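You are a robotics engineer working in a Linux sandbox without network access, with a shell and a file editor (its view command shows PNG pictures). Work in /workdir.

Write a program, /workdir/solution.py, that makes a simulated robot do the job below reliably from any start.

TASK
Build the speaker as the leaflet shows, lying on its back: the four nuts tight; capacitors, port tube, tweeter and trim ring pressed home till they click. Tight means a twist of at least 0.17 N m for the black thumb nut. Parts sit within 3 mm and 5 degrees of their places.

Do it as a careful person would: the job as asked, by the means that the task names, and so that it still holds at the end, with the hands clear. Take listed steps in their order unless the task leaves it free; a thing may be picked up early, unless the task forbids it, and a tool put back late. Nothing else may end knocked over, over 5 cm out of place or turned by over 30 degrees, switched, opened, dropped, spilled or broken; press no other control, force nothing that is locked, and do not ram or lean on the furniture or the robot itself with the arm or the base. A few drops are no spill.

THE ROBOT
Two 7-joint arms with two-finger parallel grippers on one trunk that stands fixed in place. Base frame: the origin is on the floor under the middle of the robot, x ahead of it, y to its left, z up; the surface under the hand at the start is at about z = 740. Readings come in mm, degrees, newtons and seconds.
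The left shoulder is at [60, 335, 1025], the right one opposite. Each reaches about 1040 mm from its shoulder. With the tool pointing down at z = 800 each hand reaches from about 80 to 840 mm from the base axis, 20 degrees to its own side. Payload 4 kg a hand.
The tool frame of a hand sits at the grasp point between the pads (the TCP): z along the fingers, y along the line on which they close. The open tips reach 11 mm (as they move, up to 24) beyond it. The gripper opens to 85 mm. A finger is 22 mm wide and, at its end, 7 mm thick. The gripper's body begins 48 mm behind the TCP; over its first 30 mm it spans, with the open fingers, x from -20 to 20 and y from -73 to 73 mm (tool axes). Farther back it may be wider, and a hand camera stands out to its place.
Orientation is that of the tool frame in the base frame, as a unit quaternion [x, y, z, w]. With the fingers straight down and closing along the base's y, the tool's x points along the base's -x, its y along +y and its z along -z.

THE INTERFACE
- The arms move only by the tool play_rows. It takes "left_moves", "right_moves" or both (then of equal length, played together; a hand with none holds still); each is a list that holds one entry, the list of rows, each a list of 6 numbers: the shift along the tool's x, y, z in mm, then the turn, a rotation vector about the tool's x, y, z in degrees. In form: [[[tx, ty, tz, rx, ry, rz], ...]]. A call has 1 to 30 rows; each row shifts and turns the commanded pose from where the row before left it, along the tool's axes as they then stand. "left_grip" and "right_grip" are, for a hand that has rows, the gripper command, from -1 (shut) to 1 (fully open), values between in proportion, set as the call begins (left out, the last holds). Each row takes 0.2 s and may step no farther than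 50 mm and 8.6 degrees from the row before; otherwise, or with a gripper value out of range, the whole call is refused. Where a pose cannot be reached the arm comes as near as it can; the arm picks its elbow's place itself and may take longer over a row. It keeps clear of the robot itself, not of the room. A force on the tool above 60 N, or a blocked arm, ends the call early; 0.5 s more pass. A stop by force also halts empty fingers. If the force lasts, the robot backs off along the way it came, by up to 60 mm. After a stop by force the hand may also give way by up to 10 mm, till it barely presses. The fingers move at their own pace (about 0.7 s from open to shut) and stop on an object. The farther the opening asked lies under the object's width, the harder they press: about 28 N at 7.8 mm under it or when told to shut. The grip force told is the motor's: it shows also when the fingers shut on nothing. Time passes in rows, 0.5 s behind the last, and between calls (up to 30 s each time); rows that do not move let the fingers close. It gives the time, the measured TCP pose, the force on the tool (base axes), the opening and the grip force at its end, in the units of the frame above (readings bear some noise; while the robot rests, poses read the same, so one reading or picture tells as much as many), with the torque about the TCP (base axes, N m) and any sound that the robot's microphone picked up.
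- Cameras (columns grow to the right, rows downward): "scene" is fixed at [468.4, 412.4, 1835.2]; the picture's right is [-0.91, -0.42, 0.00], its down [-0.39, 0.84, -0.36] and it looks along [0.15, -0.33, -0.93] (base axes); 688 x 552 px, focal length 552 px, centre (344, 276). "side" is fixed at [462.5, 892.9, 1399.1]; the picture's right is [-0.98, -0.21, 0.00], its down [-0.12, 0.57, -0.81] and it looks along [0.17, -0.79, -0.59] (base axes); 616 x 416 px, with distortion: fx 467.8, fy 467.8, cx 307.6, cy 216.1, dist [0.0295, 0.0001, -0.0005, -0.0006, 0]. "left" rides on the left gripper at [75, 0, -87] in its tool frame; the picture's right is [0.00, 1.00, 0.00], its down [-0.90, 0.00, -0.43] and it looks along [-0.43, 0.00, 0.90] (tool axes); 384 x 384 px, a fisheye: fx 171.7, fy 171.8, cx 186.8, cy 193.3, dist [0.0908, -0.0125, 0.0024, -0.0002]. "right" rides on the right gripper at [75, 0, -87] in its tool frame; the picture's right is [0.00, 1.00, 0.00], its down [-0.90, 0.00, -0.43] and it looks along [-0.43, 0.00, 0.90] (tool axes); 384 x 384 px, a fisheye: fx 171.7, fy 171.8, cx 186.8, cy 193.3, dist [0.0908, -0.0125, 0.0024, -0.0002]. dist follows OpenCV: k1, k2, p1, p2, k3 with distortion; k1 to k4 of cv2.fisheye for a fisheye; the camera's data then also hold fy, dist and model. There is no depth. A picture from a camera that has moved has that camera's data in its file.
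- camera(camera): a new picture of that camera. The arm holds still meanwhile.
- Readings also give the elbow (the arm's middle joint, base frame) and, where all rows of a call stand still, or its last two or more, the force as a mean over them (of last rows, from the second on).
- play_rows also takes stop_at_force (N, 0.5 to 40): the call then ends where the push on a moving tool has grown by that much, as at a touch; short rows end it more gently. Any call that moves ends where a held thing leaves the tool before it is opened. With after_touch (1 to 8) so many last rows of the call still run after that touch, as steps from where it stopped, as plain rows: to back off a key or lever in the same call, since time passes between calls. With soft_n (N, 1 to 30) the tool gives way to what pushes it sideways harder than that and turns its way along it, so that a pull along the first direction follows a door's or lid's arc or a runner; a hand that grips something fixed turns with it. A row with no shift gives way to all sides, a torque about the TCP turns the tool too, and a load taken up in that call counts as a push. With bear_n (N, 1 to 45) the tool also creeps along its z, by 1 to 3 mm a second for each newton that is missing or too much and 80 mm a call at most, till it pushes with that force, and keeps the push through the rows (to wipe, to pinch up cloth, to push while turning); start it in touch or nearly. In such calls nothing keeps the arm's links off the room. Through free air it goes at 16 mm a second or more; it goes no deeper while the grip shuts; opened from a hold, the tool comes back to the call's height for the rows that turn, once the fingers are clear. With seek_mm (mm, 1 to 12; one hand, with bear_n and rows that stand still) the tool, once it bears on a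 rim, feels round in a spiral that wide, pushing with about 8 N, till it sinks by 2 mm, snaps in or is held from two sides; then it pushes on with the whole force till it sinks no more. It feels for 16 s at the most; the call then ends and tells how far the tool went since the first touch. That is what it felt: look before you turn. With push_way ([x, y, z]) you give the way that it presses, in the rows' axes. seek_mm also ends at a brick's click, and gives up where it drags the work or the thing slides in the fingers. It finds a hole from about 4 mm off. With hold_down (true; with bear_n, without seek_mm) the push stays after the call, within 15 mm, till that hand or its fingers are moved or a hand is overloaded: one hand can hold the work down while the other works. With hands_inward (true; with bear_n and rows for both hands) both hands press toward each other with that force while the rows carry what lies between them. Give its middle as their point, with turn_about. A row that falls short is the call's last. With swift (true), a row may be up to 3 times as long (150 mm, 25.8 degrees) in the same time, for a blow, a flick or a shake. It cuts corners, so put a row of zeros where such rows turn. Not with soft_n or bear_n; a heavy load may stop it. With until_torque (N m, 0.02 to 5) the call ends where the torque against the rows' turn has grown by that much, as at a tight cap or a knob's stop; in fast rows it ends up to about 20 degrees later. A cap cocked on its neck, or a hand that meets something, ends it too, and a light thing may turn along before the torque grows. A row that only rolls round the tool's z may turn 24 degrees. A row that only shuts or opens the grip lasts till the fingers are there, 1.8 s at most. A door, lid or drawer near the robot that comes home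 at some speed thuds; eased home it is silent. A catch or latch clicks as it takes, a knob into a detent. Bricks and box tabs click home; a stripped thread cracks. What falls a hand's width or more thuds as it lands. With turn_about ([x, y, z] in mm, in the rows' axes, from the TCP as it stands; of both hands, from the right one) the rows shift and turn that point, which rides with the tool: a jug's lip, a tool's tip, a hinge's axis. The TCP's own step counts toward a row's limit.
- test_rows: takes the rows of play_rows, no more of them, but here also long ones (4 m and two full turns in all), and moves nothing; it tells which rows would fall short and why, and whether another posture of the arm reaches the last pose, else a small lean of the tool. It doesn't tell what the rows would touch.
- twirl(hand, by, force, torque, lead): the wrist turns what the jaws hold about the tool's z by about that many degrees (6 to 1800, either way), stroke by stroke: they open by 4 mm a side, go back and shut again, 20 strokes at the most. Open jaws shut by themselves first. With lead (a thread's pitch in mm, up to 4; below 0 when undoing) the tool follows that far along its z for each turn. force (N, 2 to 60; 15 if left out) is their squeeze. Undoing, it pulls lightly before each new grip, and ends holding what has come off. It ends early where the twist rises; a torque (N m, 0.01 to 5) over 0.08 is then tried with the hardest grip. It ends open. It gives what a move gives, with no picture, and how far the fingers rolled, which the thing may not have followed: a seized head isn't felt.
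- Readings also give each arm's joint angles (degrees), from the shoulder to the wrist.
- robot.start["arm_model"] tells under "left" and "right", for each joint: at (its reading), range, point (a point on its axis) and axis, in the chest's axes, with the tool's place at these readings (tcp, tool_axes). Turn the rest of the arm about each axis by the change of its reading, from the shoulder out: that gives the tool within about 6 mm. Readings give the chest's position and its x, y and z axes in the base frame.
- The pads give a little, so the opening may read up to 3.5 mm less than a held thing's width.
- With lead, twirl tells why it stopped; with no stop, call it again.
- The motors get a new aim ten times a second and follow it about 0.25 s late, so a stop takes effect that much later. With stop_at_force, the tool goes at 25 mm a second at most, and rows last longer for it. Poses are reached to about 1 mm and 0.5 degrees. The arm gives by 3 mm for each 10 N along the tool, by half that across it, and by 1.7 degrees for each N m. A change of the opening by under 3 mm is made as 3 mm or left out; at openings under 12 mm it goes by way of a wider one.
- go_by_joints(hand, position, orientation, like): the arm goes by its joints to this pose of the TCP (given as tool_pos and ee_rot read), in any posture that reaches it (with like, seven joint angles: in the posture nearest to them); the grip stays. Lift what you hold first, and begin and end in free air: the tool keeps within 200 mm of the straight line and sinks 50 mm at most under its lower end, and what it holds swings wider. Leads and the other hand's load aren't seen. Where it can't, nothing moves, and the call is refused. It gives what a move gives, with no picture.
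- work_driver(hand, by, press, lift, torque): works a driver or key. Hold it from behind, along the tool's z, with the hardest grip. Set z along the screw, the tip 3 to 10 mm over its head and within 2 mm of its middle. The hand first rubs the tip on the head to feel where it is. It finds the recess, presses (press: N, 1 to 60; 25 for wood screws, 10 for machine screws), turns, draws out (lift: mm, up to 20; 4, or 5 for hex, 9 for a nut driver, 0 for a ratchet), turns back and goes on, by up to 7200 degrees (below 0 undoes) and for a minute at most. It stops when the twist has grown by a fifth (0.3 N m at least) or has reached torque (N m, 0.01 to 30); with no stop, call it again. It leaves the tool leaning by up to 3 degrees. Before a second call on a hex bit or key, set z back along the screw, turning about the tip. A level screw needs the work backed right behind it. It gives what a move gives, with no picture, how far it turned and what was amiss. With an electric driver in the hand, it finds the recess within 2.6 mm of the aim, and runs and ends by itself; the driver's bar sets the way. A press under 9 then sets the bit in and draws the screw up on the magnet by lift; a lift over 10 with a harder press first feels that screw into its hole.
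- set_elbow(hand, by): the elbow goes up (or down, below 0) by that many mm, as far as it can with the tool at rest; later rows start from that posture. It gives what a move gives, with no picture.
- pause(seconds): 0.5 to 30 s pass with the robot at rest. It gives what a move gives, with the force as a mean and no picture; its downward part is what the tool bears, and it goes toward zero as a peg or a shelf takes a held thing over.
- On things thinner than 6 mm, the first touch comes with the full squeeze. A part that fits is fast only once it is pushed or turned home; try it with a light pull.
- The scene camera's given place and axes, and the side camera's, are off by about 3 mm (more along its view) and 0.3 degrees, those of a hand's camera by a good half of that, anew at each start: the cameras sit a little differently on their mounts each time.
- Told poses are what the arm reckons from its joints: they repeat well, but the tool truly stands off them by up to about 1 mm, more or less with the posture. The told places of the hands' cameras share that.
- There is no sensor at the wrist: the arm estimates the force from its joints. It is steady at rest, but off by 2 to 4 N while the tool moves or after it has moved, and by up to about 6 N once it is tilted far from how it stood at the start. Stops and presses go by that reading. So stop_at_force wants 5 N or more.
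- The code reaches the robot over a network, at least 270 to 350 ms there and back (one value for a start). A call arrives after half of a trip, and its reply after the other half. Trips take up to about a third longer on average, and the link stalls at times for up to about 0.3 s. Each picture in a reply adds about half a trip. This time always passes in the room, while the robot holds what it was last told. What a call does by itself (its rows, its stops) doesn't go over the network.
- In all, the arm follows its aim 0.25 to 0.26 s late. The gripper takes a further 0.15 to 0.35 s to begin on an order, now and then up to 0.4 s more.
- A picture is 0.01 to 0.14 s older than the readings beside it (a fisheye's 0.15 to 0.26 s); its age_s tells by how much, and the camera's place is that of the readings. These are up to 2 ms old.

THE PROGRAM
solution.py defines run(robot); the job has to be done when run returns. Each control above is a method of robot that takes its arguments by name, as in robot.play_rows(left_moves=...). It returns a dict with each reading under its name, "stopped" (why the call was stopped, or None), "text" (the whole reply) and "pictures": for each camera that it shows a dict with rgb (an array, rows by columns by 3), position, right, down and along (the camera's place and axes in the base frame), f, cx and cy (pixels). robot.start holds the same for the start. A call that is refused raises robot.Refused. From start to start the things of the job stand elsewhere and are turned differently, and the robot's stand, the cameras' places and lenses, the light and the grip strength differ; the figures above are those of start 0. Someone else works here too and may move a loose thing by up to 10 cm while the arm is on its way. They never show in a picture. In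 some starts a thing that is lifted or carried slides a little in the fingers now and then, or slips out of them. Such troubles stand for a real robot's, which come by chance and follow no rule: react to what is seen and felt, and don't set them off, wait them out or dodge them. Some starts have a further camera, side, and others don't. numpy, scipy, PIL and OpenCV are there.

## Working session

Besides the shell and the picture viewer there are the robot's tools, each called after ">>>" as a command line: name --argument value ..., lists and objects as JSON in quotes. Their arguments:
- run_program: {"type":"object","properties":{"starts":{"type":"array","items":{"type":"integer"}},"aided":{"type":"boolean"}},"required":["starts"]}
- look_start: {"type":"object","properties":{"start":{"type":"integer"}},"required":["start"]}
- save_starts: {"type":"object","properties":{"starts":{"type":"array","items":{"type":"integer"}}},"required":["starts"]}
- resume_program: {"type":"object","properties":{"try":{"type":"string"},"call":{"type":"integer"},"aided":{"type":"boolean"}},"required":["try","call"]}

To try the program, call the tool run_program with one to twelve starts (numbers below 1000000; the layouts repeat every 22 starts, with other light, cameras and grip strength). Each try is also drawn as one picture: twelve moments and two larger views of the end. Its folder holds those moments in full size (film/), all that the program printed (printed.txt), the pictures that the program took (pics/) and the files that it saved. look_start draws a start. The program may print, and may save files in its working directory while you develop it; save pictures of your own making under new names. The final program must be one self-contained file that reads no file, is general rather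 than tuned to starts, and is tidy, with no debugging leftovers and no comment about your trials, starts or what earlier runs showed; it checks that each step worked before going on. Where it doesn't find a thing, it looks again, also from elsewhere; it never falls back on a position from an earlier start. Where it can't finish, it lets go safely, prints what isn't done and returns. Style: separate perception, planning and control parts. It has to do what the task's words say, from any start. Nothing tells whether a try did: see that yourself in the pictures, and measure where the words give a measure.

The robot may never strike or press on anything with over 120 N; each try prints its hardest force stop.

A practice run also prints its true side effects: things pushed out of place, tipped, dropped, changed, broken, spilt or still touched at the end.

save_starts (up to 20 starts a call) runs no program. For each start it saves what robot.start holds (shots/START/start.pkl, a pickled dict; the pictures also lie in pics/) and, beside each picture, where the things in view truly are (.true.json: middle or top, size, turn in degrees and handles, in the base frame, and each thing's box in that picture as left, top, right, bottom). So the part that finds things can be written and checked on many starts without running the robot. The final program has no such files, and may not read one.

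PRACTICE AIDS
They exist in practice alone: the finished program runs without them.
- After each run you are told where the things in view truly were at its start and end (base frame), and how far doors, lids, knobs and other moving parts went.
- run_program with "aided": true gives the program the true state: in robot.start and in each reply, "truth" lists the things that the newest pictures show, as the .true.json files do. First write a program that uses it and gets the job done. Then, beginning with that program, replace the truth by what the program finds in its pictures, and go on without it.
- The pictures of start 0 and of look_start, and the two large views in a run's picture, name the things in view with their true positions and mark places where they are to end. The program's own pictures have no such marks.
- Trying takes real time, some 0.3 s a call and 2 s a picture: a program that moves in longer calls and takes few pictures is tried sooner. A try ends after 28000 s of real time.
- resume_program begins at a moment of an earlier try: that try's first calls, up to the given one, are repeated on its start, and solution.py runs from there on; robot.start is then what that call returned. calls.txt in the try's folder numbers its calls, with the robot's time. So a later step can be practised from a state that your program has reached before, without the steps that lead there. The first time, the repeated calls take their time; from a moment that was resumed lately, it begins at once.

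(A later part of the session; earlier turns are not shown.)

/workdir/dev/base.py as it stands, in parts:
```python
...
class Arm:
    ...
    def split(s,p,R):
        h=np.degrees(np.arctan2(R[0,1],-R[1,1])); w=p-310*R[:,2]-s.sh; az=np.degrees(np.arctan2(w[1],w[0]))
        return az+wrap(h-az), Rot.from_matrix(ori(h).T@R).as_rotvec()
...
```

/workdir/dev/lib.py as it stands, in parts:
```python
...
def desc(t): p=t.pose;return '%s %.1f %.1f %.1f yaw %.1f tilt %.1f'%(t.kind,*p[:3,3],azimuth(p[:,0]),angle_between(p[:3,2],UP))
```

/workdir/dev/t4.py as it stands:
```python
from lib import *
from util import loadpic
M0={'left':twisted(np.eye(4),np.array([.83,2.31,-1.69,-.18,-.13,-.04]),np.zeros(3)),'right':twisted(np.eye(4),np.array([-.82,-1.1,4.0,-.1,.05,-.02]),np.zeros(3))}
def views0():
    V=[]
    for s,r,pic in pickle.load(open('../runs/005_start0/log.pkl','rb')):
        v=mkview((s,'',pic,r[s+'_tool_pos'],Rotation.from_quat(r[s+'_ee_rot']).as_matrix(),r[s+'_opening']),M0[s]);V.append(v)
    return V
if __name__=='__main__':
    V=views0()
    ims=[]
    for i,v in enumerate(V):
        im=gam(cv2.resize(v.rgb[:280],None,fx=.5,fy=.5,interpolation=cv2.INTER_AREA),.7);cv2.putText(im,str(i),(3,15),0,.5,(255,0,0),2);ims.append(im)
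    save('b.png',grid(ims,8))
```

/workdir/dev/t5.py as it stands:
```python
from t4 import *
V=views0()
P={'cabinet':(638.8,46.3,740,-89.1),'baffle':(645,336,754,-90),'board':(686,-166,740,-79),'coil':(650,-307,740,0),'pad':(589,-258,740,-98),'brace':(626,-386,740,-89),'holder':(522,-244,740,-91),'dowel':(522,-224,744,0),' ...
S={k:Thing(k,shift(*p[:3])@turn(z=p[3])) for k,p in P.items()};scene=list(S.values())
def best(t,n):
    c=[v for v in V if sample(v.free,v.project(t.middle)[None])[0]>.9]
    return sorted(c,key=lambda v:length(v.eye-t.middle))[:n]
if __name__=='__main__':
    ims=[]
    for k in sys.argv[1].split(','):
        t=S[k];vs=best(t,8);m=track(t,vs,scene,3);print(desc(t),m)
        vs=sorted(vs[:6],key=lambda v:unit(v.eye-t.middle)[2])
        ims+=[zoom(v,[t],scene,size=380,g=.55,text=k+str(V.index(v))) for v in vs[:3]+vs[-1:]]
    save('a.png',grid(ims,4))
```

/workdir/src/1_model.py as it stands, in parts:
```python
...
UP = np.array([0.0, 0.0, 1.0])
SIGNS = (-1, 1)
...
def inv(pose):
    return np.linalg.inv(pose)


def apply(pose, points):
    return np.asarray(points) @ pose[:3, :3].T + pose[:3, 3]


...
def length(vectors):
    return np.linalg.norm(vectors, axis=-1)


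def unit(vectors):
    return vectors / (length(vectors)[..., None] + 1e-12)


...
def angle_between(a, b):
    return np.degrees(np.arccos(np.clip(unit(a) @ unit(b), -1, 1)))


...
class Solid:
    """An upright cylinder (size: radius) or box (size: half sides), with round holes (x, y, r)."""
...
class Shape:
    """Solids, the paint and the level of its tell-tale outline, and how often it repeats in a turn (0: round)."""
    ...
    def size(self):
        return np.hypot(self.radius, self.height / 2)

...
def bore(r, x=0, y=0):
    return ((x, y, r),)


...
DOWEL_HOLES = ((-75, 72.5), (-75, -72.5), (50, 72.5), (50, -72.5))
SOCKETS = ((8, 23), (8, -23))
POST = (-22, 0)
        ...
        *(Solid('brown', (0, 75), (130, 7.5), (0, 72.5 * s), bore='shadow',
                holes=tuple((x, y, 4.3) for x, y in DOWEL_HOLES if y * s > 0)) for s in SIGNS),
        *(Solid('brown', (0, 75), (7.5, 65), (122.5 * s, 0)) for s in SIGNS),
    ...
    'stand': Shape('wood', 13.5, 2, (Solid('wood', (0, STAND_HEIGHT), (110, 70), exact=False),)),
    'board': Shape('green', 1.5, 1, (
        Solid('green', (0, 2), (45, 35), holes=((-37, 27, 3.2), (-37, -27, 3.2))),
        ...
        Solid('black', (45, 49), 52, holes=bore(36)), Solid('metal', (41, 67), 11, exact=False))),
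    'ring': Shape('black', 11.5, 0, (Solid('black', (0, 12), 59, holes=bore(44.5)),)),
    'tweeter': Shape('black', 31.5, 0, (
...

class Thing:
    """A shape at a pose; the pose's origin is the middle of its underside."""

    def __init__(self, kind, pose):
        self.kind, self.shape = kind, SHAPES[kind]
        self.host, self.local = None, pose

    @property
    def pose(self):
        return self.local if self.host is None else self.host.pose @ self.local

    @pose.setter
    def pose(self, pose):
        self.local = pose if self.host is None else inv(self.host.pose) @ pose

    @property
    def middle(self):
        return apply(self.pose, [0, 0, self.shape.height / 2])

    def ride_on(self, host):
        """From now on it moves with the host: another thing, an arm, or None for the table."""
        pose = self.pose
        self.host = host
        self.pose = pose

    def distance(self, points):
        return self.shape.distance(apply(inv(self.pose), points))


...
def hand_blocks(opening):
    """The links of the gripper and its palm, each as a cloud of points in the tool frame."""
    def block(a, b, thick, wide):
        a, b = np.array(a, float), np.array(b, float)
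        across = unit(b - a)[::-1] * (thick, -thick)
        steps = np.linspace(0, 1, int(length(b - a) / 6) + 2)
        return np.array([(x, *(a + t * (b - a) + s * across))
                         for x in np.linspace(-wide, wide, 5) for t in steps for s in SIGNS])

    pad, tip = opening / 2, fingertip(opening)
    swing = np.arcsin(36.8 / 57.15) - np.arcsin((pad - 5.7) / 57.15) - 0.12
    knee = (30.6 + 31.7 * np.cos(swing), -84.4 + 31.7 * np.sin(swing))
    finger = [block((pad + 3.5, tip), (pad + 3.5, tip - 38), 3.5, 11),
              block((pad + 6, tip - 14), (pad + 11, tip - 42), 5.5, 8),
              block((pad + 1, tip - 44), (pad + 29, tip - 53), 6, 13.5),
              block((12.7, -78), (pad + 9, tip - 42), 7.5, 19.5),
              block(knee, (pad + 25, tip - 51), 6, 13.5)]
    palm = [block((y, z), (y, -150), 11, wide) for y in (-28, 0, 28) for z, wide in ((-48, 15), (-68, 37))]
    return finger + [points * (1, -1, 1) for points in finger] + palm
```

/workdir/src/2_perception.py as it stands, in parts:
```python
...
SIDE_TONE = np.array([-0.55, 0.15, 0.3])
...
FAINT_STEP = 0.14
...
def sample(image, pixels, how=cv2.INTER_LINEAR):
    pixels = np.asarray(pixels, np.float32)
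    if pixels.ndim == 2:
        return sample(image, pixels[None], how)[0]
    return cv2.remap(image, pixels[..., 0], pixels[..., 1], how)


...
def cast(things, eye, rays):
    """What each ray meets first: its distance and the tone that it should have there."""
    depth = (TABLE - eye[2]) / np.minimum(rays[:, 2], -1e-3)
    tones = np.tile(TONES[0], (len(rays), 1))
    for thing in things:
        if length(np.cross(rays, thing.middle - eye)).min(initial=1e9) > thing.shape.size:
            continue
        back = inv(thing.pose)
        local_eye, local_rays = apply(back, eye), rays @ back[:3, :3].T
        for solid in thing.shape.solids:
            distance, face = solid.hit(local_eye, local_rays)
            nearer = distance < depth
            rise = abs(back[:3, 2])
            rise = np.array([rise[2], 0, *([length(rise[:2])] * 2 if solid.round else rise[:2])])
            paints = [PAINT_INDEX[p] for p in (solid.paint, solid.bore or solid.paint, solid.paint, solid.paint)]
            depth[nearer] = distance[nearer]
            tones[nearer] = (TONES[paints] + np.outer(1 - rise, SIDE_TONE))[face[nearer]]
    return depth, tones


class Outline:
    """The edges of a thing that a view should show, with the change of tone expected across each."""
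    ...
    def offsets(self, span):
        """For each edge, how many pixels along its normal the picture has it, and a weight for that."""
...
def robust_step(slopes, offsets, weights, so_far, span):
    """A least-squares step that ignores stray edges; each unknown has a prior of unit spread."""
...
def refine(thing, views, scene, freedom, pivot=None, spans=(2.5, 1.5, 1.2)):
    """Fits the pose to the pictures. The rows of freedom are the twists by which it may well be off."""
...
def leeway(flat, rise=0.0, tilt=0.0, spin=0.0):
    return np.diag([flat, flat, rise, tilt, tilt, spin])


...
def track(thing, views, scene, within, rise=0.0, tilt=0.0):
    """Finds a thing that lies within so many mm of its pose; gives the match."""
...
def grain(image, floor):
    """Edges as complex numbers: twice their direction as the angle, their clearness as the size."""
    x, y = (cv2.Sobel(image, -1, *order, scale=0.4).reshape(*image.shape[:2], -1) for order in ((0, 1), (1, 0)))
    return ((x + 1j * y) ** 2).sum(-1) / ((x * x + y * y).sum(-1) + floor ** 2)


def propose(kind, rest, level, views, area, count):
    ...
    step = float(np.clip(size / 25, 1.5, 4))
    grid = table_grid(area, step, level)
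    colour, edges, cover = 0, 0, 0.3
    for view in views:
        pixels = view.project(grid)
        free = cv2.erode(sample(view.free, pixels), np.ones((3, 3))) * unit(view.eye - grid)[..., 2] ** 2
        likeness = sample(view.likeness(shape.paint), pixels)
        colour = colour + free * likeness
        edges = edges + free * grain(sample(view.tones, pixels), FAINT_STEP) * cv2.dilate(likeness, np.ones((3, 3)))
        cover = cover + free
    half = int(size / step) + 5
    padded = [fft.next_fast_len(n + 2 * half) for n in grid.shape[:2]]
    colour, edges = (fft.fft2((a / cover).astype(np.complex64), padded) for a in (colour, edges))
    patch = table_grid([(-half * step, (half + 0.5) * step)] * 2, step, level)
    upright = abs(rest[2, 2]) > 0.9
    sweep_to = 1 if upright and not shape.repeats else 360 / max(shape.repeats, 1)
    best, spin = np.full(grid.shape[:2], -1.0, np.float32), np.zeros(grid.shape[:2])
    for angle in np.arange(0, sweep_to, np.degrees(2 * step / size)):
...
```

View /workdir/pics/a.png

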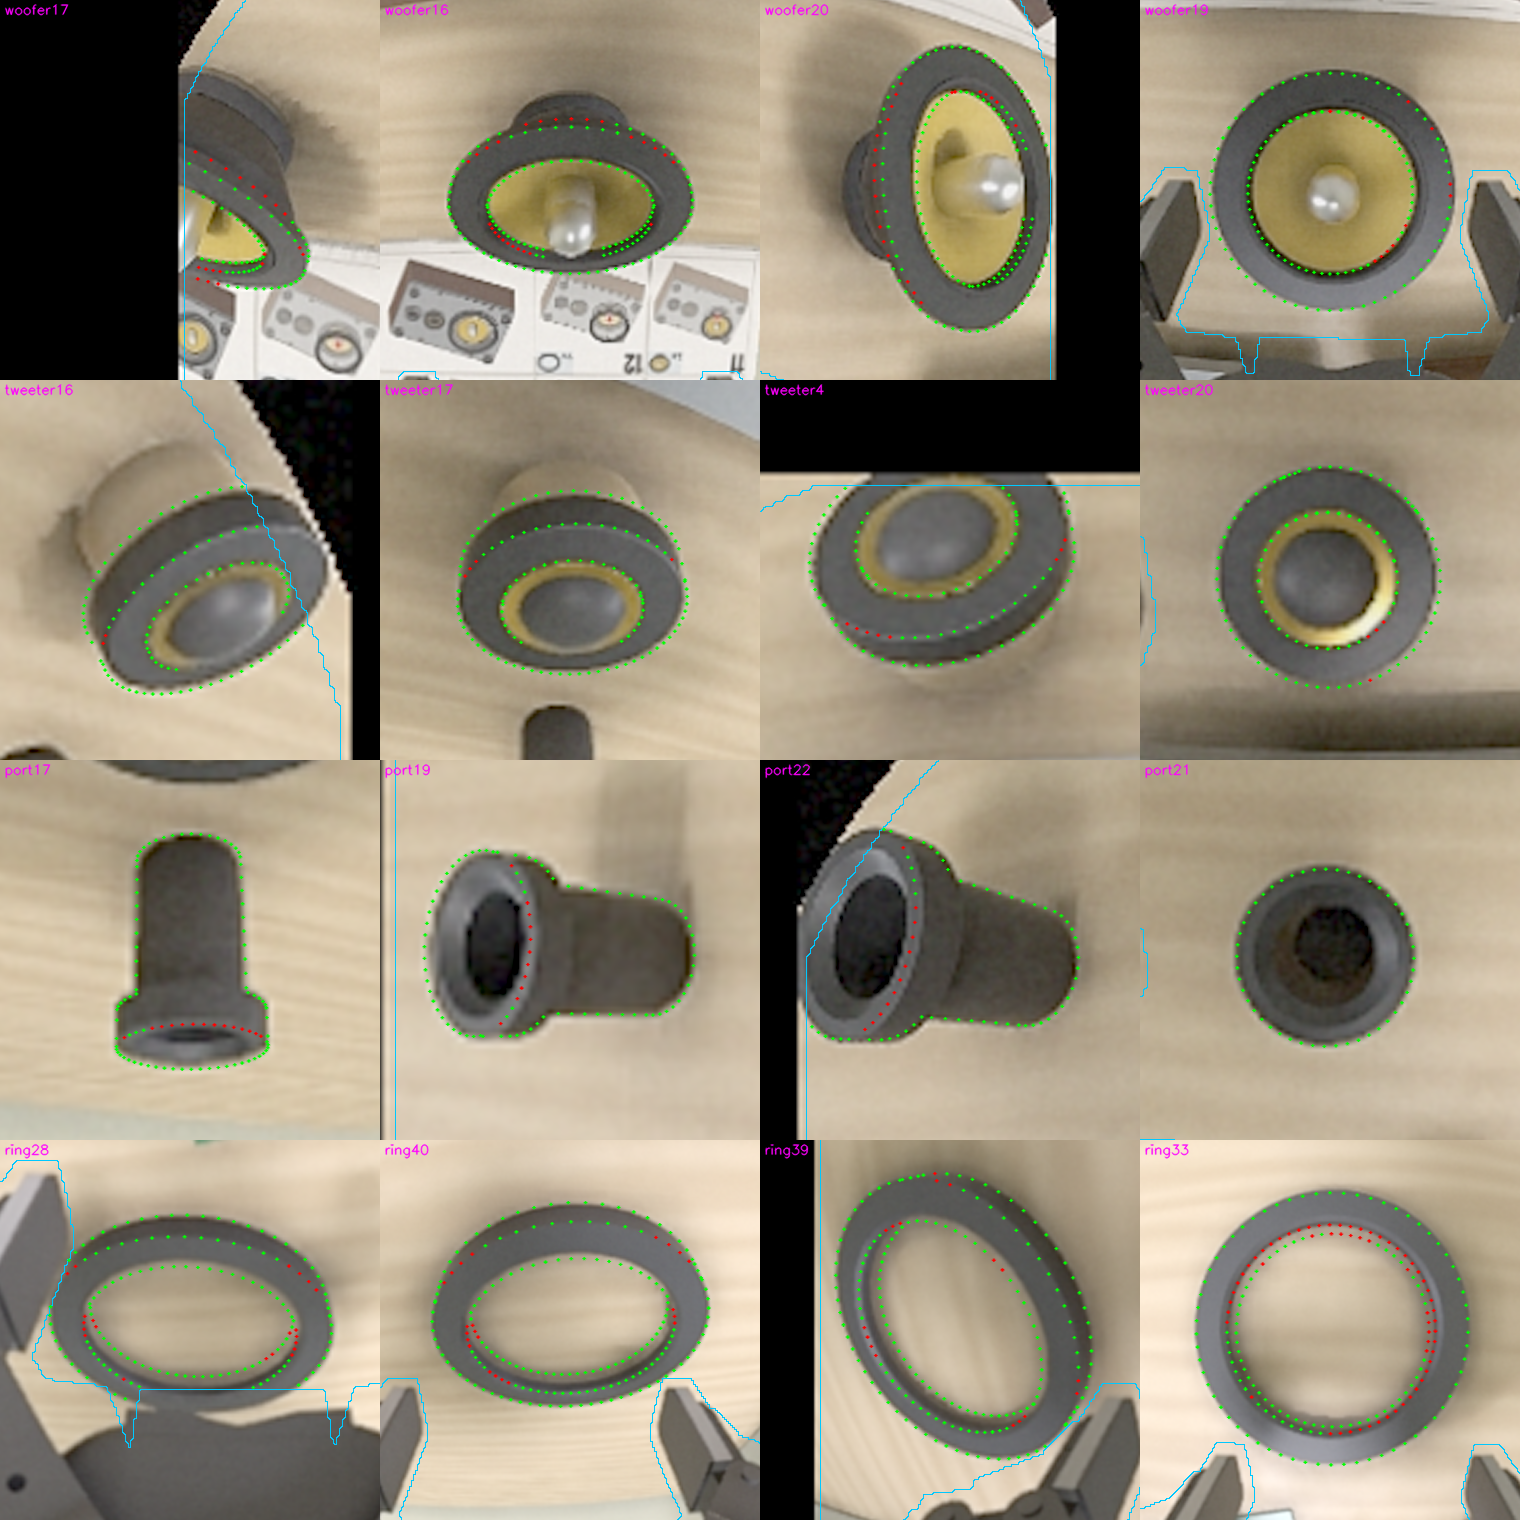

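```bash
cd /workdir/src; python3 - <<'E'
s=open('2_perception.py').read()
s=s.replace("np.outer(1 - rise, SIDE_TONE))[face[nearer]]","np.outer(1 - rise, SIDE_TONE) * (solid.paint != 'black'))[face[nearer]]")
s=s.replace("        edges = edges + free * grain(sample(view.tones, pixels), FAINT_STEP) * cv2.dilate(likeness, np.ones((3, 3)))\n","        plain = cv2.erode(likeness, np.ones((3, 3))) if shape.paint == 'wood' else 1\n        edges = edges + free * plain * grain(sample(view.tones, pixels), FAINT_STEP)\n")
open('2_perception.py','w').write(s)
s=open('1_model.py').read()
s=s.replace("(Solid('black', (0, 12), 59, holes=bore(44.5)),)),","(\n        Solid('black', (0, 8), 59, holes=bore(44)), Solid('black', (8, 12), 50, holes=bore(46)))),")
s=s.replace("block((y, z), (y, -150), 11, wide) for y in (-28, 0, 28)","block((y, z), (y, -150), 13, wide) for y in (-25, 0, 25)")
open('1_model.py','w').write(s)
E
cd ../dev; cat > t6.py <<'E'
from t5 import *
def dims(t,vs,scene,each=True,rise=0):
    G={};p0=t.pose
    for v in vs:
        t.pose=p0
        if each: refine(t,[v],scene,leeway(.15,rise,0,0 if not t.shape.repeats else .1))
        o=Outline(t,v,scene)
        if len(o)<4: continue
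        d,w=o.offsets(2);q=apply(inv(t.pose),o.points);g=o.gain@t.pose[:3,:3]
        for s in t.shape.solids:
            for (x,y,r) in list(s.holes)+([(*s.at,s.size)] if s.round else []):
                for z in s.z:
                    m=(abs(length(q[:,:2]-(x,y))-r)<1e-3)&(abs(q[:,2]-z)<1e-3)
                    if m.any(): G.setdefault((x,y,r,z),[]).append(np.c_[(g[m,:2]*unit(q[m,:2]-(x,y))).sum(1),g[m,2],g[m,:2]*(t.shape.repeats>0),d[m],w[m]])
            if not s.round:
                for k in (0,1):
                    for sg in SIGNS:
                        for z in s.z:
                            m=(abs(q[:,k]-s.at[k]-sg*s.size[k])<1e-3)&(abs(q[:,2]-z)<1e-3)
                            if m.any(): G.setdefault(('xy'[k],s.at[k]+sg*s.size[k],z),[]).append(np.c_[g[m,k],g[m,2],0*g[m,:2],d[m],w[m]])
    t.pose=p0
    for k,a in G.items():
        a=np.vstack(a)
        if a[:,5].sum()>8: print('   ',k,'n %d dr,dz,dx,dy'%a[:,5].sum(),robust_step(a[:,:4],a[:,4],a[:,5],np.zeros(4),2.5))
if __name__=='__main__':
  for k in sys.argv[1].split(','):
    t=S[k];vs=best(t,8);m=track(t,vs,scene,3);print(desc(t),m);dims(t,vs,scene)
E
python3 t6.py woofer,tweeter,port,ring,coil,nut,capacitor,dowel,board,holder,pad,brace,baffle,cabinet; python3 t5.py coil,holder,board,capacitor
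```

```text
woofer 829.8 199.5 740.0 yaw 0.0 tilt 0.0 0.6963572172467586
    (0, 0, 36, 45) n 206 dr,dz,dx,dy [-0.53  1.17  0.    0.  ]
    (0, 0, 36, 49) n 170 dr,dz,dx,dy [0.36 0.51 0.   0.  ]
    (0, 0, 52, 45) n 118 dr,dz,dx,dy [ 0.01 -1.21  0.    0.  ]
    (0, 0, 52, 49) n 224 dr,dz,dx,dy [ 0.57 -0.65  0.    0.  ]
tweeter 777.4 385.9 740.0 yaw 0.0 tilt 0.0 0.832964496625505
    (0, 0, 26, 22) n 166 dr,dz,dx,dy [-0.1   1.04  0.    0.  ]
    (0, 0, 26, 32) n 240 dr,dz,dx,dy [-0.42 -0.77  0.    0.  ]
    (0, 0, 16, 32) n 124 dr,dz,dx,dy [ 0.03 -0.18  0.    0.  ]
    (0, 0, 16, 33) n 138 dr,dz,dx,dy [ 0.1  -0.34  0.    0.  ]
port 879.0 425.5 740.0 yaw 0.0 tilt 0.0 0.7230720707541161
    (0, 0, 14.5, 0) n 106 dr,dz,dx,dy [-0.68 -0.18  0.    0.  ]
    (0, 0, 19.5, 45) n 67 dr,dz,dx,dy [ 0.29 -0.78  0.    0.  ]
    (0, 0, 19.5, 55) n 199 dr,dz,dx,dy [ 0.33 -1.02  0.    0.  ]
ring 819.9 -226.8 740.0 yaw 0.0 tilt 0.0 0.6087620007699375
    (0, 0, 44, 0) n 249 dr,dz,dx,dy [-0.37  2.8   0.    0.  ]
    (0, 0, 59, 8) n 288 dr,dz,dx,dy [-0.17  2.02  0.    0.  ]
    (0, 0, 44, 8) n 36 dr,dz,dx,dy [ 0.03 -1.76  0.    0.  ]
    (0, 0, 59, 0) n 98 dr,dz,dx,dy [2.72 0.09 0.   0.  ]
    (0, 0, 46, 12) n 34 dr,dz,dx,dy [ 1.13 -2.17  0.    0.  ]
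coil 649.6 -306.0 740.0 yaw 0.0 tilt 0.0 0.639559641107324
    (0, 0, 5, 2) n 19 dr,dz,dx,dy [-0.95 -1.04  0.    0.  ]
    (0, 0, 15, 0) n 103 dr,dz,dx,dy [1.19 0.06 0.   0.  ]
    (0, 0, 15, 2) n 35 dr,dz,dx,dy [ 1.27 -0.5   0.    0.  ]
    (0, 0, 5, 14) n 110 dr,dz,dx,dy [-0.05 -0.07  0.    0.  ]
    (0, 0, 5, 16) n 50 dr,dz,dx,dy [-0.21 -0.61  0.    0.  ]
    (0, 0, 15, 14) n 109 dr,dz,dx,dy [0.8  1.28 0.   0.  ]
    (0, 0, 15, 16) n 160 dr,dz,dx,dy [ 0.82 -0.46  0.    0.  ]
nut 522.4 220.9 740.0 yaw 0.0 tilt 0.0 0.7502594827033887
    (0, 0, 3, 14) n 74 dr,dz,dx,dy [ 0.03 -1.08  0.    0.  ]
    (0, 0, 11.5, 0) n 61 dr,dz,dx,dy [0.59 1.76 0.   0.  ]
    (0, 0, 11.5, 14) n 99 dr,dz,dx,dy [ 0.82 -0.86  0.    0.  ]
capacitor 709.3 -296.3 740.0 yaw 0.0 tilt 0.0 0.7554804023366631
    (0, 0, 8, 0) n 59 dr,dz,dx,dy [-1.15 -0.19  0.    0.  ]
    (0, 0, 8, 23.8) n 93 dr,dz,dx,dy [0.26 0.71 0.   0.  ]
    (0, 0, 6.3, 23.8) n 91 dr,dz,dx,dy [-0.28 -0.28  0.    0.  ]
    (0, 0, 6.3, 24) n 98 dr,dz,dx,dy [-0.28 -0.53  0.    0.  ]
dowel 521.7 -223.7 744.0 yaw 0.0 tilt 0.0 0.4894207443171096
    (0, 0, 4, 30) n 76 dr,dz,dx,dy [-0.54 -0.78  0.    0.  ]
board 686.2 -165.4 740.0 yaw -79.3 tilt 0.0 0.7142148895926089
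    (-37, 27, 3.2, 0) n 53 dr,dz,dx,dy [ 0.07  0.07 -0.14  0.07]
    (-37, 27, 3.2, 2) n 64 dr,dz,dx,dy [ 0.03 -0.82 -0.16  0.04]
    (-37, -27, 3.2, 0) n 54 dr,dz,dx,dy [ 0.1  -0.07 -0.17  0.07]
    (-37, -27, 3.2, 2) n 67 dr,dz,dx,dy [ 0.02 -0.73 -0.07 -0.02]
    ('x', -45, 2) n 105 dr,dz,dx,dy [ 0.1  -0.16  0.    0.  ]
    ('x', 45, 2) n 64 dr,dz,dx,dy [-0.09 -0.95  0.    0.  ]
    ('y', -35, 2) n 129 dr,dz,dx,dy [ 0.13 -0.11  0.    0.  ]
    ('y', 35, 2) n 135 dr,dz,dx,dy [-0.21 -0.33  0.    0.  ]
    (8, 23, 8.5, 2) n 60 dr,dz,dx,dy [ 0.38 -0.91  0.66 -0.37]
    (8, 23, 8.5, 9.5) n 55 dr,dz,dx,dy [-0.21  0.48  0.16 -1.08]
    (8, 23, 10.8, 2) n 84 dr,dz,dx,dy [-0.44  1.17  0.24 -0.22]
    (8, 23, 10.8, 9.5) n 105 dr,dz,dx,dy [ 0.09  0.71  0.06 -1.24]
    (8, -23, 8.5, 2) n 55 dr,dz,dx,dy [-0.42  0.12  0.39  0.31]
    (8, -23, 8.5, 9.5) n 48 dr,dz,dx,dy [-0.22  0.4   0.22  0.65]
    (8, -23, 10.8, 2) n 64 dr,dz,dx,dy [-0.52 -1.33  0.58  0.56]
    (8, -23, 10.8, 9.5) n 112 dr,dz,dx,dy [0.12 0.35 0.15 1.18]
    (-22, 0, 4, 2) n 55 dr,dz,dx,dy [-0.04  0.35 -0.14 -0.17]
    (-22, 0, 4, 21) n 98 dr,dz,dx,dy [-0.6  -0.94 -0.12 -0.12]
    ('y', -35, 0) n 63 dr,dz,dx,dy [ 0.18 -0.36  0.    0.  ]
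    ('x', 45, 0) n 43 dr,dz,dx,dy [-0.09  0.08  0.    0.  ]
    ('y', 35, 0) n 20 dr,dz,dx,dy [-0.22  0.01  0.    0.  ]
    ('x', -45, 0) n 16 dr,dz,dx,dy [0.08 0.02 0.   0.  ]
holder 524.3 -242.1 740.0 yaw -91.0 tilt 0.0 0.6508524175094366
    ('x', -78, 14) n 30 dr,dz,dx,dy [-0.35 -0.69  0.    0.  ]
    ('x', 78, 14) n 14 dr,dz,dx,dy [ 2.98 -0.17  0.    0.  ]
    ('y', -13, 14) n 67 dr,dz,dx,dy [-2.89  0.8   0.    0.  ]
    ('y', 13, 0) n 139 dr,dz,dx,dy [-0.35 -0.18  0.    0.  ]
    ('y', 13, 14) n 151 dr,dz,dx,dy [-0.07 -0.54  0.    0.  ]
    ('x', -78, 0) n 11 dr,dz,dx,dy [-0.6  -0.29  0.    0.  ]
pad 588.5 -258.0 740.0 yaw -97.8 tilt 0.0 0.6322354796427783
    ('x', -37.5, 25) n 38 dr,dz,dx,dy [-0.12 -2.39  0.    0.  ]
    ('x', 37.5, 25) n 38 dr,dz,dx,dy [-1.17 -1.45  0.    0.  ]
    ('y', -17, 25) n 83 dr,dz,dx,dy [ 1.14 -1.13  0.    0.  ]
    ('y', 17, 25) n 83 dr,dz,dx,dy [-0.54 -0.85  0.    0.  ]
    ('y', 17, 0) n 47 dr,dz,dx,dy [-0.32  0.68  0.    0.  ]
    ('x', -37.5, 0) n 21 dr,dz,dx,dy [0.31 0.13 0.   0.  ]
brace 626.4 -385.0 740.0 yaw -89.4 tilt 0.0 0.6670642511710917
    ('x', -6, 30) n 70 dr,dz,dx,dy [ 0.15 -1.13  0.    0.  ]
    ('x', 6, 30) n 42 dr,dz,dx,dy [ 0.08 -0.7   0.    0.  ]
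    ('x', -6, 0) n 86 dr,dz,dx,dy [ 1.07 -0.73  0.    0.  ]
baffle 644.9 335.8 754.0 yaw -90.1 tilt 0.0 0.5835954900860167
    (-55, 0, 43.7, 0) n 185 dr,dz,dx,dy [ 0.11 -0.22  0.26 -0.07]
    (-55, 0, 43.7, 12) n 344 dr,dz,dx,dy [-0.06 -0.26  0.17 -0.  ]
    (42, 0, 19.3, 0) n 157 dr,dz,dx,dy [ 0.12 -0.62 -0.17  0.03]
    (42, 0, 19.3, 12) n 353 dr,dz,dx,dy [-0.06 -0.28 -0.07 -0.01]
    (96, 0, 15.3, 0) n 124 dr,dz,dx,dy [ 0.08 -0.45 -0.19 -0.01]
    (96, 0, 15.3, 12) n 278 dr,dz,dx,dy [-0.04 -0.25 -0.2   0.01]
    (-113, 63, 3.6, 12) n 92 dr,dz,dx,dy [-0.07 -0.12  0.61 -0.3 ]
    (-113, -63, 3.6, 12) n 78 dr,dz,dx,dy [-0.17 -0.33  0.23  0.19]
    (113, -63, 3.6, 12) n 114 dr,dz,dx,dy [-0.11 -0.26 -0.12  0.19]
    (113, 63, 3.6, 12) n 106 dr,dz,dx,dy [-0.01 -0.23 -0.21 -0.22]
    (-75, 72.5, 4.4, 0) n 10 dr,dz,dx,dy [-0.53 -0.33  0.75 -0.05]
    (-75, 72.5, 4.4, 12) n 83 dr,dz,dx,dy [-0.05 -0.21  0.32 -0.3 ]
    (-75, -72.5, 4.4, 0) n 11 dr,dz,dx,dy [-0.16  0.2   0.16 -0.1 ]
    (-75, -72.5, 4.4, 12) n 83 dr,dz,dx,dy [-0.09 -0.32  0.16  0.22]
    (50, 72.5, 4.4, 0) n 18 dr,dz,dx,dy [-0.16 -1.92  0.27 -0.02]
    (50, 72.5, 4.4, 12) n 116 dr,dz,dx,dy [-0.04 -0.41 -0.17 -0.26]
    (50, -72.5, 4.4, 0) n 21 dr,dz,dx,dy [ 0.32  0.33 -0.37  0.53]
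    (50, -72.5, 4.4, 12) n 122 dr,dz,dx,dy [-0.11 -0.38 -0.15  0.12]
    ('x', -130, 12) n 87 dr,dz,dx,dy [ 0.44 -0.25  0.    0.  ]
    ('x', 130, 12) n 99 dr,dz,dx,dy [-0.18 -0.19  0.    0.  ]
    ('y', -80, 12) n 133 dr,dz,dx,dy [ 0.14 -0.17  0.    0.  ]
    ('y', 80, 12) n 126 dr,dz,dx,dy [-0.35 -0.02  0.    0.  ]
    (113, 63, 3.6, 0) n 9 dr,dz,dx,dy [-0.68 -0.2   0.37 -2.2 ]
    (113, -63, 3.6, 0) n 11 dr,dz,dx,dy [ 1.12  0.25 -0.95 -1.24]
    ('y', -80, 0) n 19 dr,dz,dx,dy [0.47 0.06 0.   0.  ]
cabinet 639.6 45.4 740.0 yaw -89.6 tilt 0.0 0.7477621392314395
    (-75, -72.5, 4.3, 75) n 125 dr,dz,dx,dy [-0.19 -0.65 -0.24 -0.13]
    (50, -72.5, 4.3, 75) n 109 dr,dz,dx,dy [-0.17 -0.54 -0.33 -0.13]
    ('x', -130, 75) n 528 dr,dz,dx,dy [0.89 0.12 0.   0.  ]
    ('x', 130, 75) n 555 dr,dz,dx,dy [-0.37 -0.48  0.    0.  ]
    ('y', -80.0, 75) n 138 dr,dz,dx,dy [-0.04 -0.69  0.    0.  ]
    ('y', -65.0, 75) n 725 dr,dz,dx,dy [-0.16 -0.91  0.    0.  ]
    (-75, 72.5, 4.3, 75) n 106 dr,dz,dx,dy [-0.28 -0.68 -0.13 -0.31]
    (50, 72.5, 4.3, 75) n 106 dr,dz,dx,dy [-0.27 -1.23 -0.12 -0.14]
    ('y', 65.0, 75) n 512 dr,dz,dx,dy [-0.08 -1.15  0.    0.  ]
    ('y', 80.0, 75) n 133 dr,dz,dx,dy [-0.05 -1.29  0.    0.  ]
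    ('x', -115.0, 75) n 482 dr,dz,dx,dy [ 0.18 -0.22  0.    0.  ]
    ('x', 115.0, 75) n 438 dr,dz,dx,dy [-0.56 -0.3   0.    0.  ]
coil 649.6 -306.0 740.0 yaw 0.0 tilt 0.0 0.639559641107324
holder 524.3 -242.1 740.0 yaw -91.0 tilt 0.0 0.6508029182730763
board 686.2 -165.4 740.0 yaw -79.3 tilt 0.0 0.7142148895926089
capacitor 709.3 -296.3 740.0 yaw 0.0 tilt 0.0 0.7554804023366631
```

View /workdir/pics/a.png

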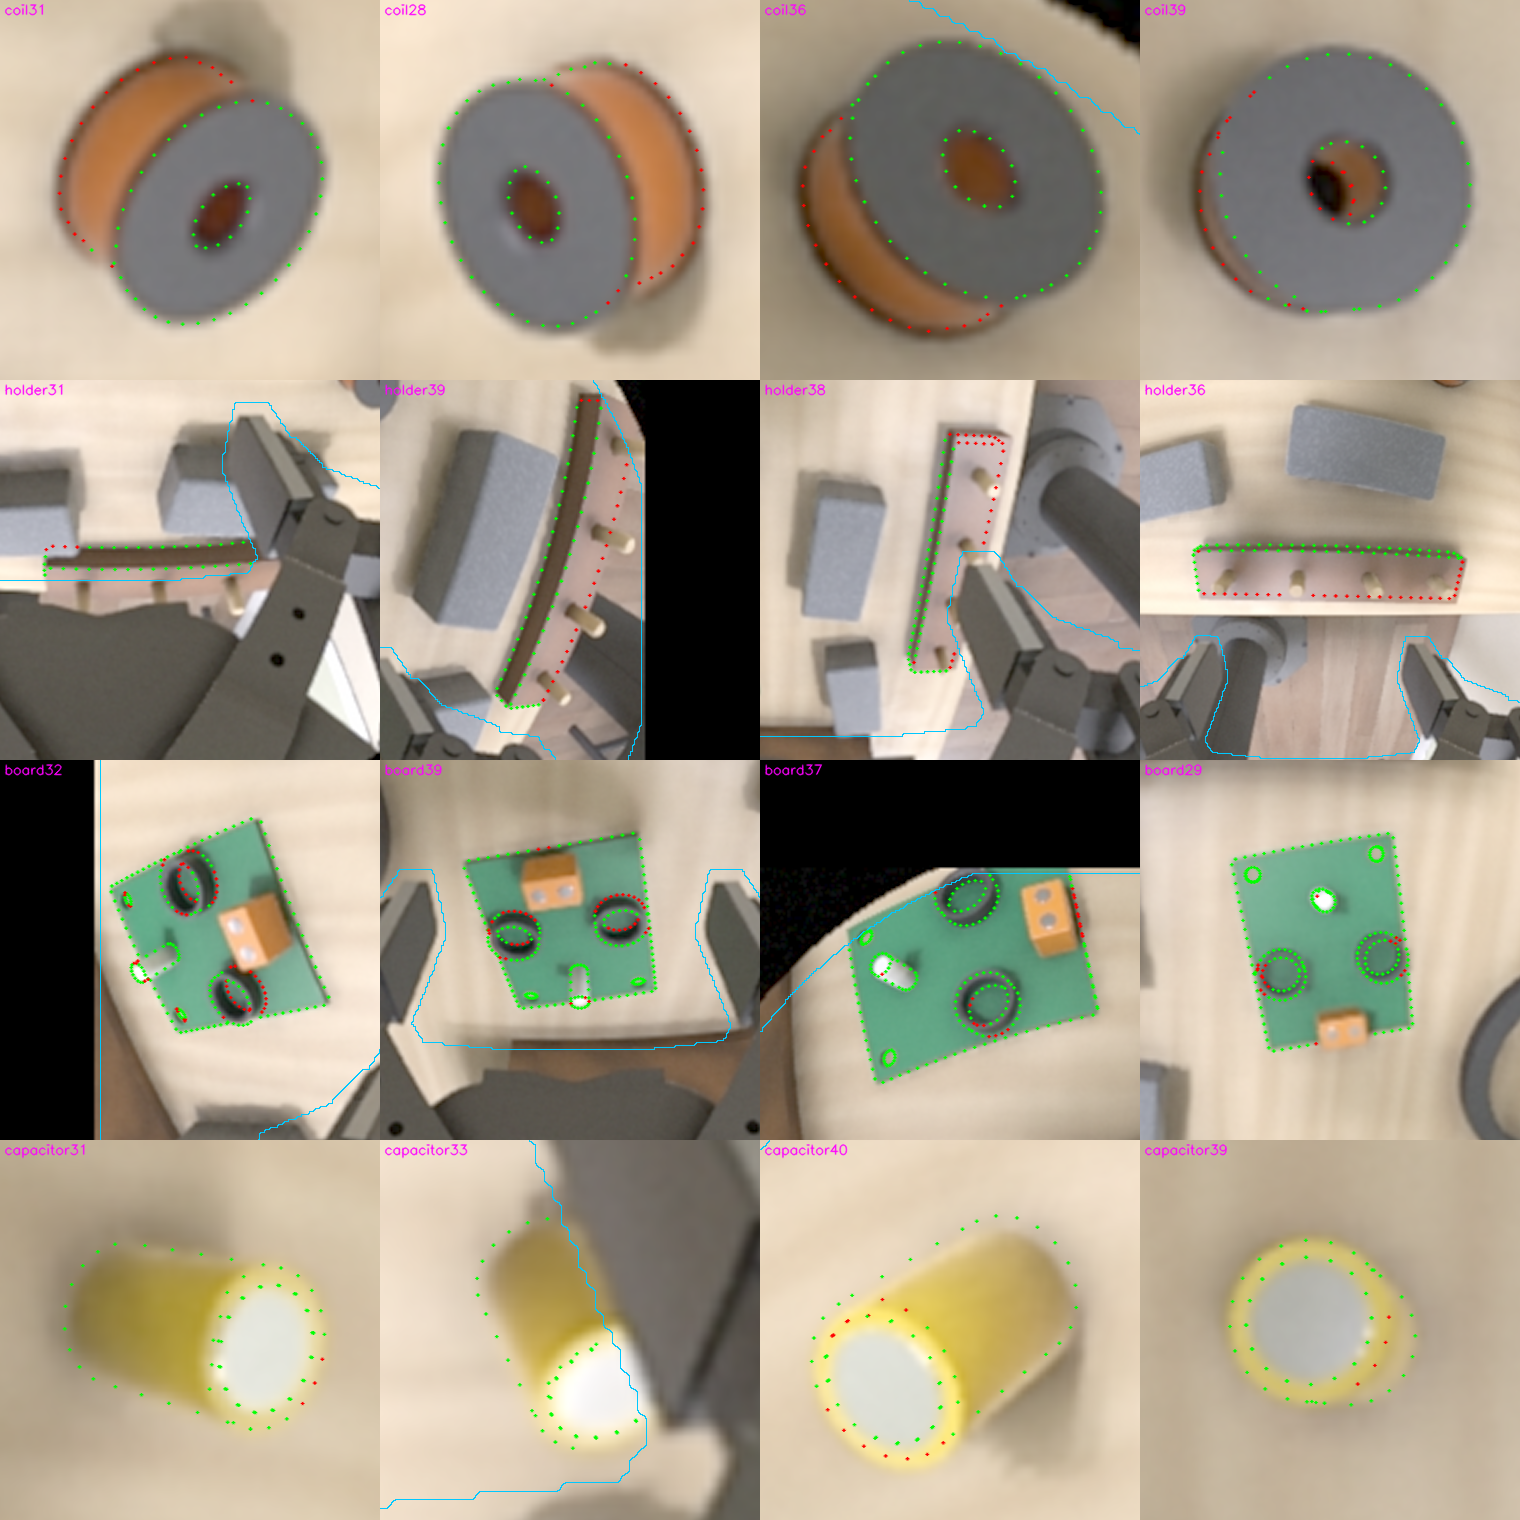

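```bash
cd /workdir/src; python3 - <<'E'
s=open('1_model.py').read()
a=s.index("    'board': Shape(");b=s.index("class Thing")
s=s[:a]+'''    'board': Shape('green', 1.2, 1, (
        Solid('green', (0, 1.7), (45, 35), holes=((-37, 27, 3.2), (-37, -27, 3.2))),
        *(Solid('black', (1.7, 10), 10.7, at, bore(8.4, *at)) for at in SOCKETS),
        Solid('white', (1.7, 20.3), 3.8, POST),
        Solid('orange', (1.7, 19), (6.5, 10), (36, 0), exact=False))),
    'holder': Shape('brown', 13.5, 2, (Solid('brown', (0, 14), (80, 15)),)),
    'woofer': Shape('black', 48, 0, (
        Solid('black', (0, 30), 29, exact=False), Solid('black', (30, 44), 42, holes=bore(37), exact=False),
        Solid('yellow', (30, 46), 37, exact=False), Solid('black', (44.3, 48.8), 52.3, holes=bore(36)),
        Solid('metal', (41, 67), 11, exact=False))),
    'ring': Shape('black', 8, 0, (
        Solid('black', (0, 4.5), 59, holes=bore(53)), Solid('black', (4.5, 9), 59, holes=bore(44)),
        Solid('black', (9, 12), 51, holes=bore(46)))),
    'tweeter': Shape('black', 31, 0, (
        Solid('table', (0, 23), 18.7, exact=False), Solid('black', (23, 31.6), 25.8),
        Solid('yellow', (31.6, 32.8), 16), Solid('black', (32.8, 39), 11, exact=False))),
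    'port': Shape('black', 54, 0, (
        Solid('black', (0, 55), 13, exact=False), Solid('black', (1, 44.6), 14.4),
        Solid('black', (44.6, 54.4), 19.8))),
    'pad': Shape('foam', 23, 2, (
        Solid('foam', (0, 25), (35, 15), exact=False), Solid('foam', (1, 24), (37.3, 16.7)))),
    'coil': Shape('black', 15.5, 0, (
        Solid('black', (0, 1), 16, holes=bore(4.9)), Solid('copper', (1, 15), 15, holes=bore(5), exact=False),
        Solid('black', (15, 16), 15.9, holes=bore(4.9)))),
    'nut': Shape('black', 13, 0, (
        Solid('black', (0, 1.5), 10.5, exact=False), Solid('black', (1.5, 13.6), 12.1, holes=bore(3), bore='shadow'))),
    'capacitor': Shape('yellow', 16, 0, (
        Solid('yellow', (0, 2.5), 7, exact=False), Solid('yellow', (2.5, 23.9), 8), Solid('metal', (23.9, 24), 6))),
    'brace': Shape('wood', 29, 2, (Solid('wood', (0, 29.7), (6, 64)),)),
    'dowel': Shape('wood', 29, 0, (Solid('wood', (0, 30), 3, exact=False), Solid('wood', (0.8, 29.2), 3.9))),
}


'''+s[b:]
s=s.replace("SOCKETS = ((8, 23), (8, -23))","SOCKETS = ((8, 22), (8, -22))").replace("(x, y, 4.3)","(x, y, 4.15)")
s=s.replace("((-48, 15), (-68, 37))","((-47, 18), (-68, 37))")
open('1_model.py','w').write(s)
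E
cd ../dev; cat > t7.py <<'E'
from t6 import *
t=S['ring'];print(track(t,[V[33],V[35]],scene,3),desc(t));dims(t,best(t,9),scene,each=False)
for k in 'woofer,tweeter,port,ring,coil,nut,capacitor,holder,dowel'.split(','):
    t=S[k];vs=best(t,7);track(t,vs,scene,3);p=t.pose;out=[]
    for v in vs:
        t.pose=p;m=track(t,[v],scene,3);d=unit((v.eye-t.middle)[:2]);out.append('%d:%.1f(%.2f)'%(angle_between(v.eye-t.middle,UP),(t.pose-p)[:2,3]@d,m))
    t.pose=p;print(desc(t),' '.join(out))
E
python3 t7.py; python3 t2.py 1,2,3,4,5,6,9,14; python3 t3.py | head -8
```

```text
0.6015956200667477 ring 819.0 -226.4 740.0 yaw 0.0 tilt 0.0
    (0, 0, 44, 4.5) n 300 dr,dz,dx,dy [ 0.32 -1.26  0.    0.  ]
    (0, 0, 59, 9) n 335 dr,dz,dx,dy [0.07 1.53 0.   0.  ]
    (0, 0, 44, 9) n 72 dr,dz,dx,dy [ 0.85 -1.16  0.    0.  ]
    (0, 0, 59, 0) n 127 dr,dz,dx,dy [2.39 0.43 0.   0.  ]
    (0, 0, 59, 4.5) n 55 dr,dz,dx,dy [ 2.09 -0.13  0.    0.  ]
    (0, 0, 46, 12) n 54 dr,dz,dx,dy [ 0.7  -2.39  0.    0.  ]
woofer 829.8 199.3 740.0 yaw 0.0 tilt 0.0 40:-0.1(0.77) 51:0.3(0.72) 8:0.7(0.86) 66:1.6(0.59) 50:0.4(0.78) 47:0.6(0.77) 52:-2.1(0.78)
tweeter 777.3 386.0 740.0 yaw 0.0 tilt 0.0 46:-0.1(0.76) 11:0.3(0.84) 38:1.1(0.75) 29:0.4(0.85) 40:0.9(0.77) 57:-0.1(0.71) 36:0.3(0.78)
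port 878.7 425.3 740.0 yaw 0.0 tilt 0.0 41:-1.2(0.78) 28:0.5(0.77) 4:0.4(0.82) 47:0.5(0.63) 66:0.5(0.69) 49:1.0(0.67) 67:0.0(0.66)
ring 817.2 -226.7 740.0 yaw 0.0 tilt 0.0 4:-2.6(0.59) 4:-3.0(0.62) 17:2.2(0.67) 50:0.2(0.78) 47:1.0(0.79) 51:1.2(0.83) 21:1.7(0.84)
coil 649.8 -306.1 740.0 yaw 0.0 tilt 0.0 18:0.2(0.78) 34:0.1(0.79) 29:0.1(0.85) 35:0.7(0.83) 46:0.7(0.78) 43:0.2(0.75) 24:1.3(0.82)
nut 522.7 220.9 740.0 yaw 0.0 tilt 0.0 26:-0.0(0.81) 10:0.2(0.88) 29:0.3(0.81) 39:-2.3(0.65) 37:-0.2(0.79) 42:0.3(0.74) 44:-0.1(0.78)
capacitor 709.1 -296.2 740.0 yaw 0.0 tilt 0.0 39:-0.4(0.80) 11:-0.0(0.78) 13:0.0(0.74) 40:0.4(0.79) 40:0.4(0.87) 39:-1.0(0.64) 45:0.5(0.74)
holder 522.3 -243.8 740.0 yaw -91.1 tilt 0.0 19:-0.1(0.80) 32:0.2(0.81) 53:0.2(0.74) 39:-0.2(0.86) 39:0.3(0.77) 44:0.3(0.73) 49:0.9(0.64)
dowel 521.9 -223.7 744.0 yaw 0.0 tilt 0.0 21:-0.1(0.50) 34:-0.1(0.60) 56:0.0(0.56) 39:0.3(0.45) 46:0.6(0.57) 48:2.7(0.24) 53:0.3(0.32)
1 9.9s cabinet 0.70/0.56 0.15/0.32 | baffle 0.51/1.02 0.16/0.34 | woofer 0.76/1.34 0.70/1.18 | ring 0.87/1.42 0.38/0.39 | board 0.62/1.00 0.06/0.46 | holder 0.75/0.71 0.18/0.57 | pad 0.71/0.90 0.31/0.62 | tweeter 0.87/1.17 0.31/1.00 | port 0.86/1.44 0.43/0.79 | coil 0.54/1.26 0.32/0.72 | nut 0.75/0.96 0.38/0.75 | capacitor 0.65/0.59 0.16/0.38 | brace 0.72/1.28 0.34/1.01 e1.1
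2 11.1s cabinet 0.65/0.50 0.23/0.21 | baffle 0.52/1.02 0.12/0.39 | woofer 0.78/1.15 0.70/1.17 | ring 0.86/1.40 0.42/0.39 | board 0.60/1.10 0.07/0.40 | holder 0.76/0.69 0.35/0.48 | pad 0.69/0.89 0.28/0.89 | tweeter 0.90/1.26 0.30/0.85 | port 0.72/1.12 0.44/0.79 | coil 0.54/1.19 0.30/0.93 | nut 0.82/0.86 0.40/0.71 | capacitor 0.66/0.50 0.12/0.48 | brace 0.70/1.28 0.21/1.01 e0.9
3 10.8s cabinet 0.58/0.57 0.16/0.42 | baffle 0.50/0.96 0.17/0.34 | woofer 0.78/1.34 0.62/1.08 | ring 0.84/1.24 0.42/0.39 | board 0.63/0.98 0.05/0.41 | holder 0.76/0.69 0.25/0.64 | pad 0.72/0.93 0.24/0.82 | tweeter 0.87/1.15 0.30/0.68 | port 0.71/0.95 0.45/0.81 | coil 0.55/1.20 0.31/0.97 | nut 0.78/0.98 0.33/0.79 | capacitor 0.70/0.52 0.19/0.49 | brace 0.73/1.30 0.38/1.06 e0.7
4 10.3s cabinet 0.71/0.55 0.23/0.26 | baffle 0.49/0.96 0.17/0.31 | woofer 0.81/1.39 0.59/0.77 | ring 0.84/0.92 0.40/0.40 | board 0.65/1.08 0.08/0.34 | holder 0.71/0.69 0.21/0.49 | pad 0.64/0.99 0.28/0.59 | tweeter 0.89/1.14 0.30/0.95 | port 0.92/1.51 0.40/0.79 | coil 0.53/1.20 0.34/0.95 | nut 0.75/0.95 0.34/0.79 | capacitor 0.54/0.48 0.30/0.35 | brace 0.63/1.26 0.21/1.01 e1.5
5 9.6s cabinet 0.64/0.59 0.18/0.41 | baffle 0.52/1.01 0.19/0.25 | woofer 0.79/1.35 0.69/1.17 | ring 0.84/1.39 0.39/0.39 | board 0.64/1.07 0.07/0.39 | holder 0.75/0.67 0.59/0.51 | pad 0.71/0.95 0.25/0.66 | tweeter 0.90/1.17 0.32/1.03 | port 0.81/1.38 0.43/0.80 | coil 0.53/1.21 0.31/0.93 | nut 0.73/0.92 0.39/0.78 | capacitor 0.59/0.59 0.21/0.37 | brace 0.73/1.25 0.18/1.03 e1.7
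6 9.9s cabinet 0.68/0.54 0.16/0.34 | baffle 0.52/0.96 0.17/0.28 | woofer 0.81/1.21 0.68/1.17 | ring 0.86/1.40 0.48/0.40 | board 0.60/0.96 0.10/0.40 | holder 0.72/0.73 0.20/0.52 | pad 0.58/1.00 0.12/0.62 | tweeter 0.90/1.20 0.28/0.93 | port 0.85/1.46 0.38/0.77 | coil 0.49/1.13 0.25/0.90 | nut 0.75/0.79 0.33/0.80 | capacitor 0.60/0.50 0.16/0.36 | brace 0.73/1.26 0.31/1.26 e1.2
9 9.4s cabinet 0.71/0.55 0.16/0.39 | baffle 0.52/1.04 0.15/0.33 | woofer 0.78/1.36 0.62/0.90 | ring 0.79/1.03 0.37/0.39 | board 0.61/0.93 0.08/0.37 | holder 0.74/0.67 0.26/0.47 | pad 0.71/0.84 0.23/0.77 | tweeter 0.86/1.12 0.34/0.86 | port 0.78/1.28 0.47/0.77 | coil 0.52/1.25 0.31/0.91 | nut 0.68/0.93 0.39/0.77 | capacitor 0.56/0.52 0.39/0.36 | brace 0.68/1.28 0.29/1.03 e0.8
14 9.4s cabinet 0.60/0.57 0.15/0.39 | baffle 0.50/1.01 0.13/0.37 | woofer 0.80/1.37 0.70/1.16 | ring 0.82/1.37 0.43/0.39 | board 0.62/1.05 0.06/0.42 | holder 0.75/0.65 0.24/0.51 | pad 0.70/0.94 0.21/0.83 | tweeter 0.92/1.22 0.29/0.69 | port 0.74/0.94 0.45/0.79 | coil 0.53/1.24 0.28/0.92 | nut 0.84/0.89 0.42/0.78 | capacitor 0.61/0.54 0.13/0.44 | brace 0.75/1.28 0.34/1.02 e1.9Traceback (most recent call last):
  File "/workdir/dev/t3.py", line 16, in <module>
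    u,r=rays(v);d,p,f=cast(scene,v.eye,r);lab=(p*2+(f>0)).reshape(280,384).astype(np.uint8);P=v.eye+r*d[:,None]
                ^^^^^
ValueError: not enough values to unpack (expected 3, got 2)
```

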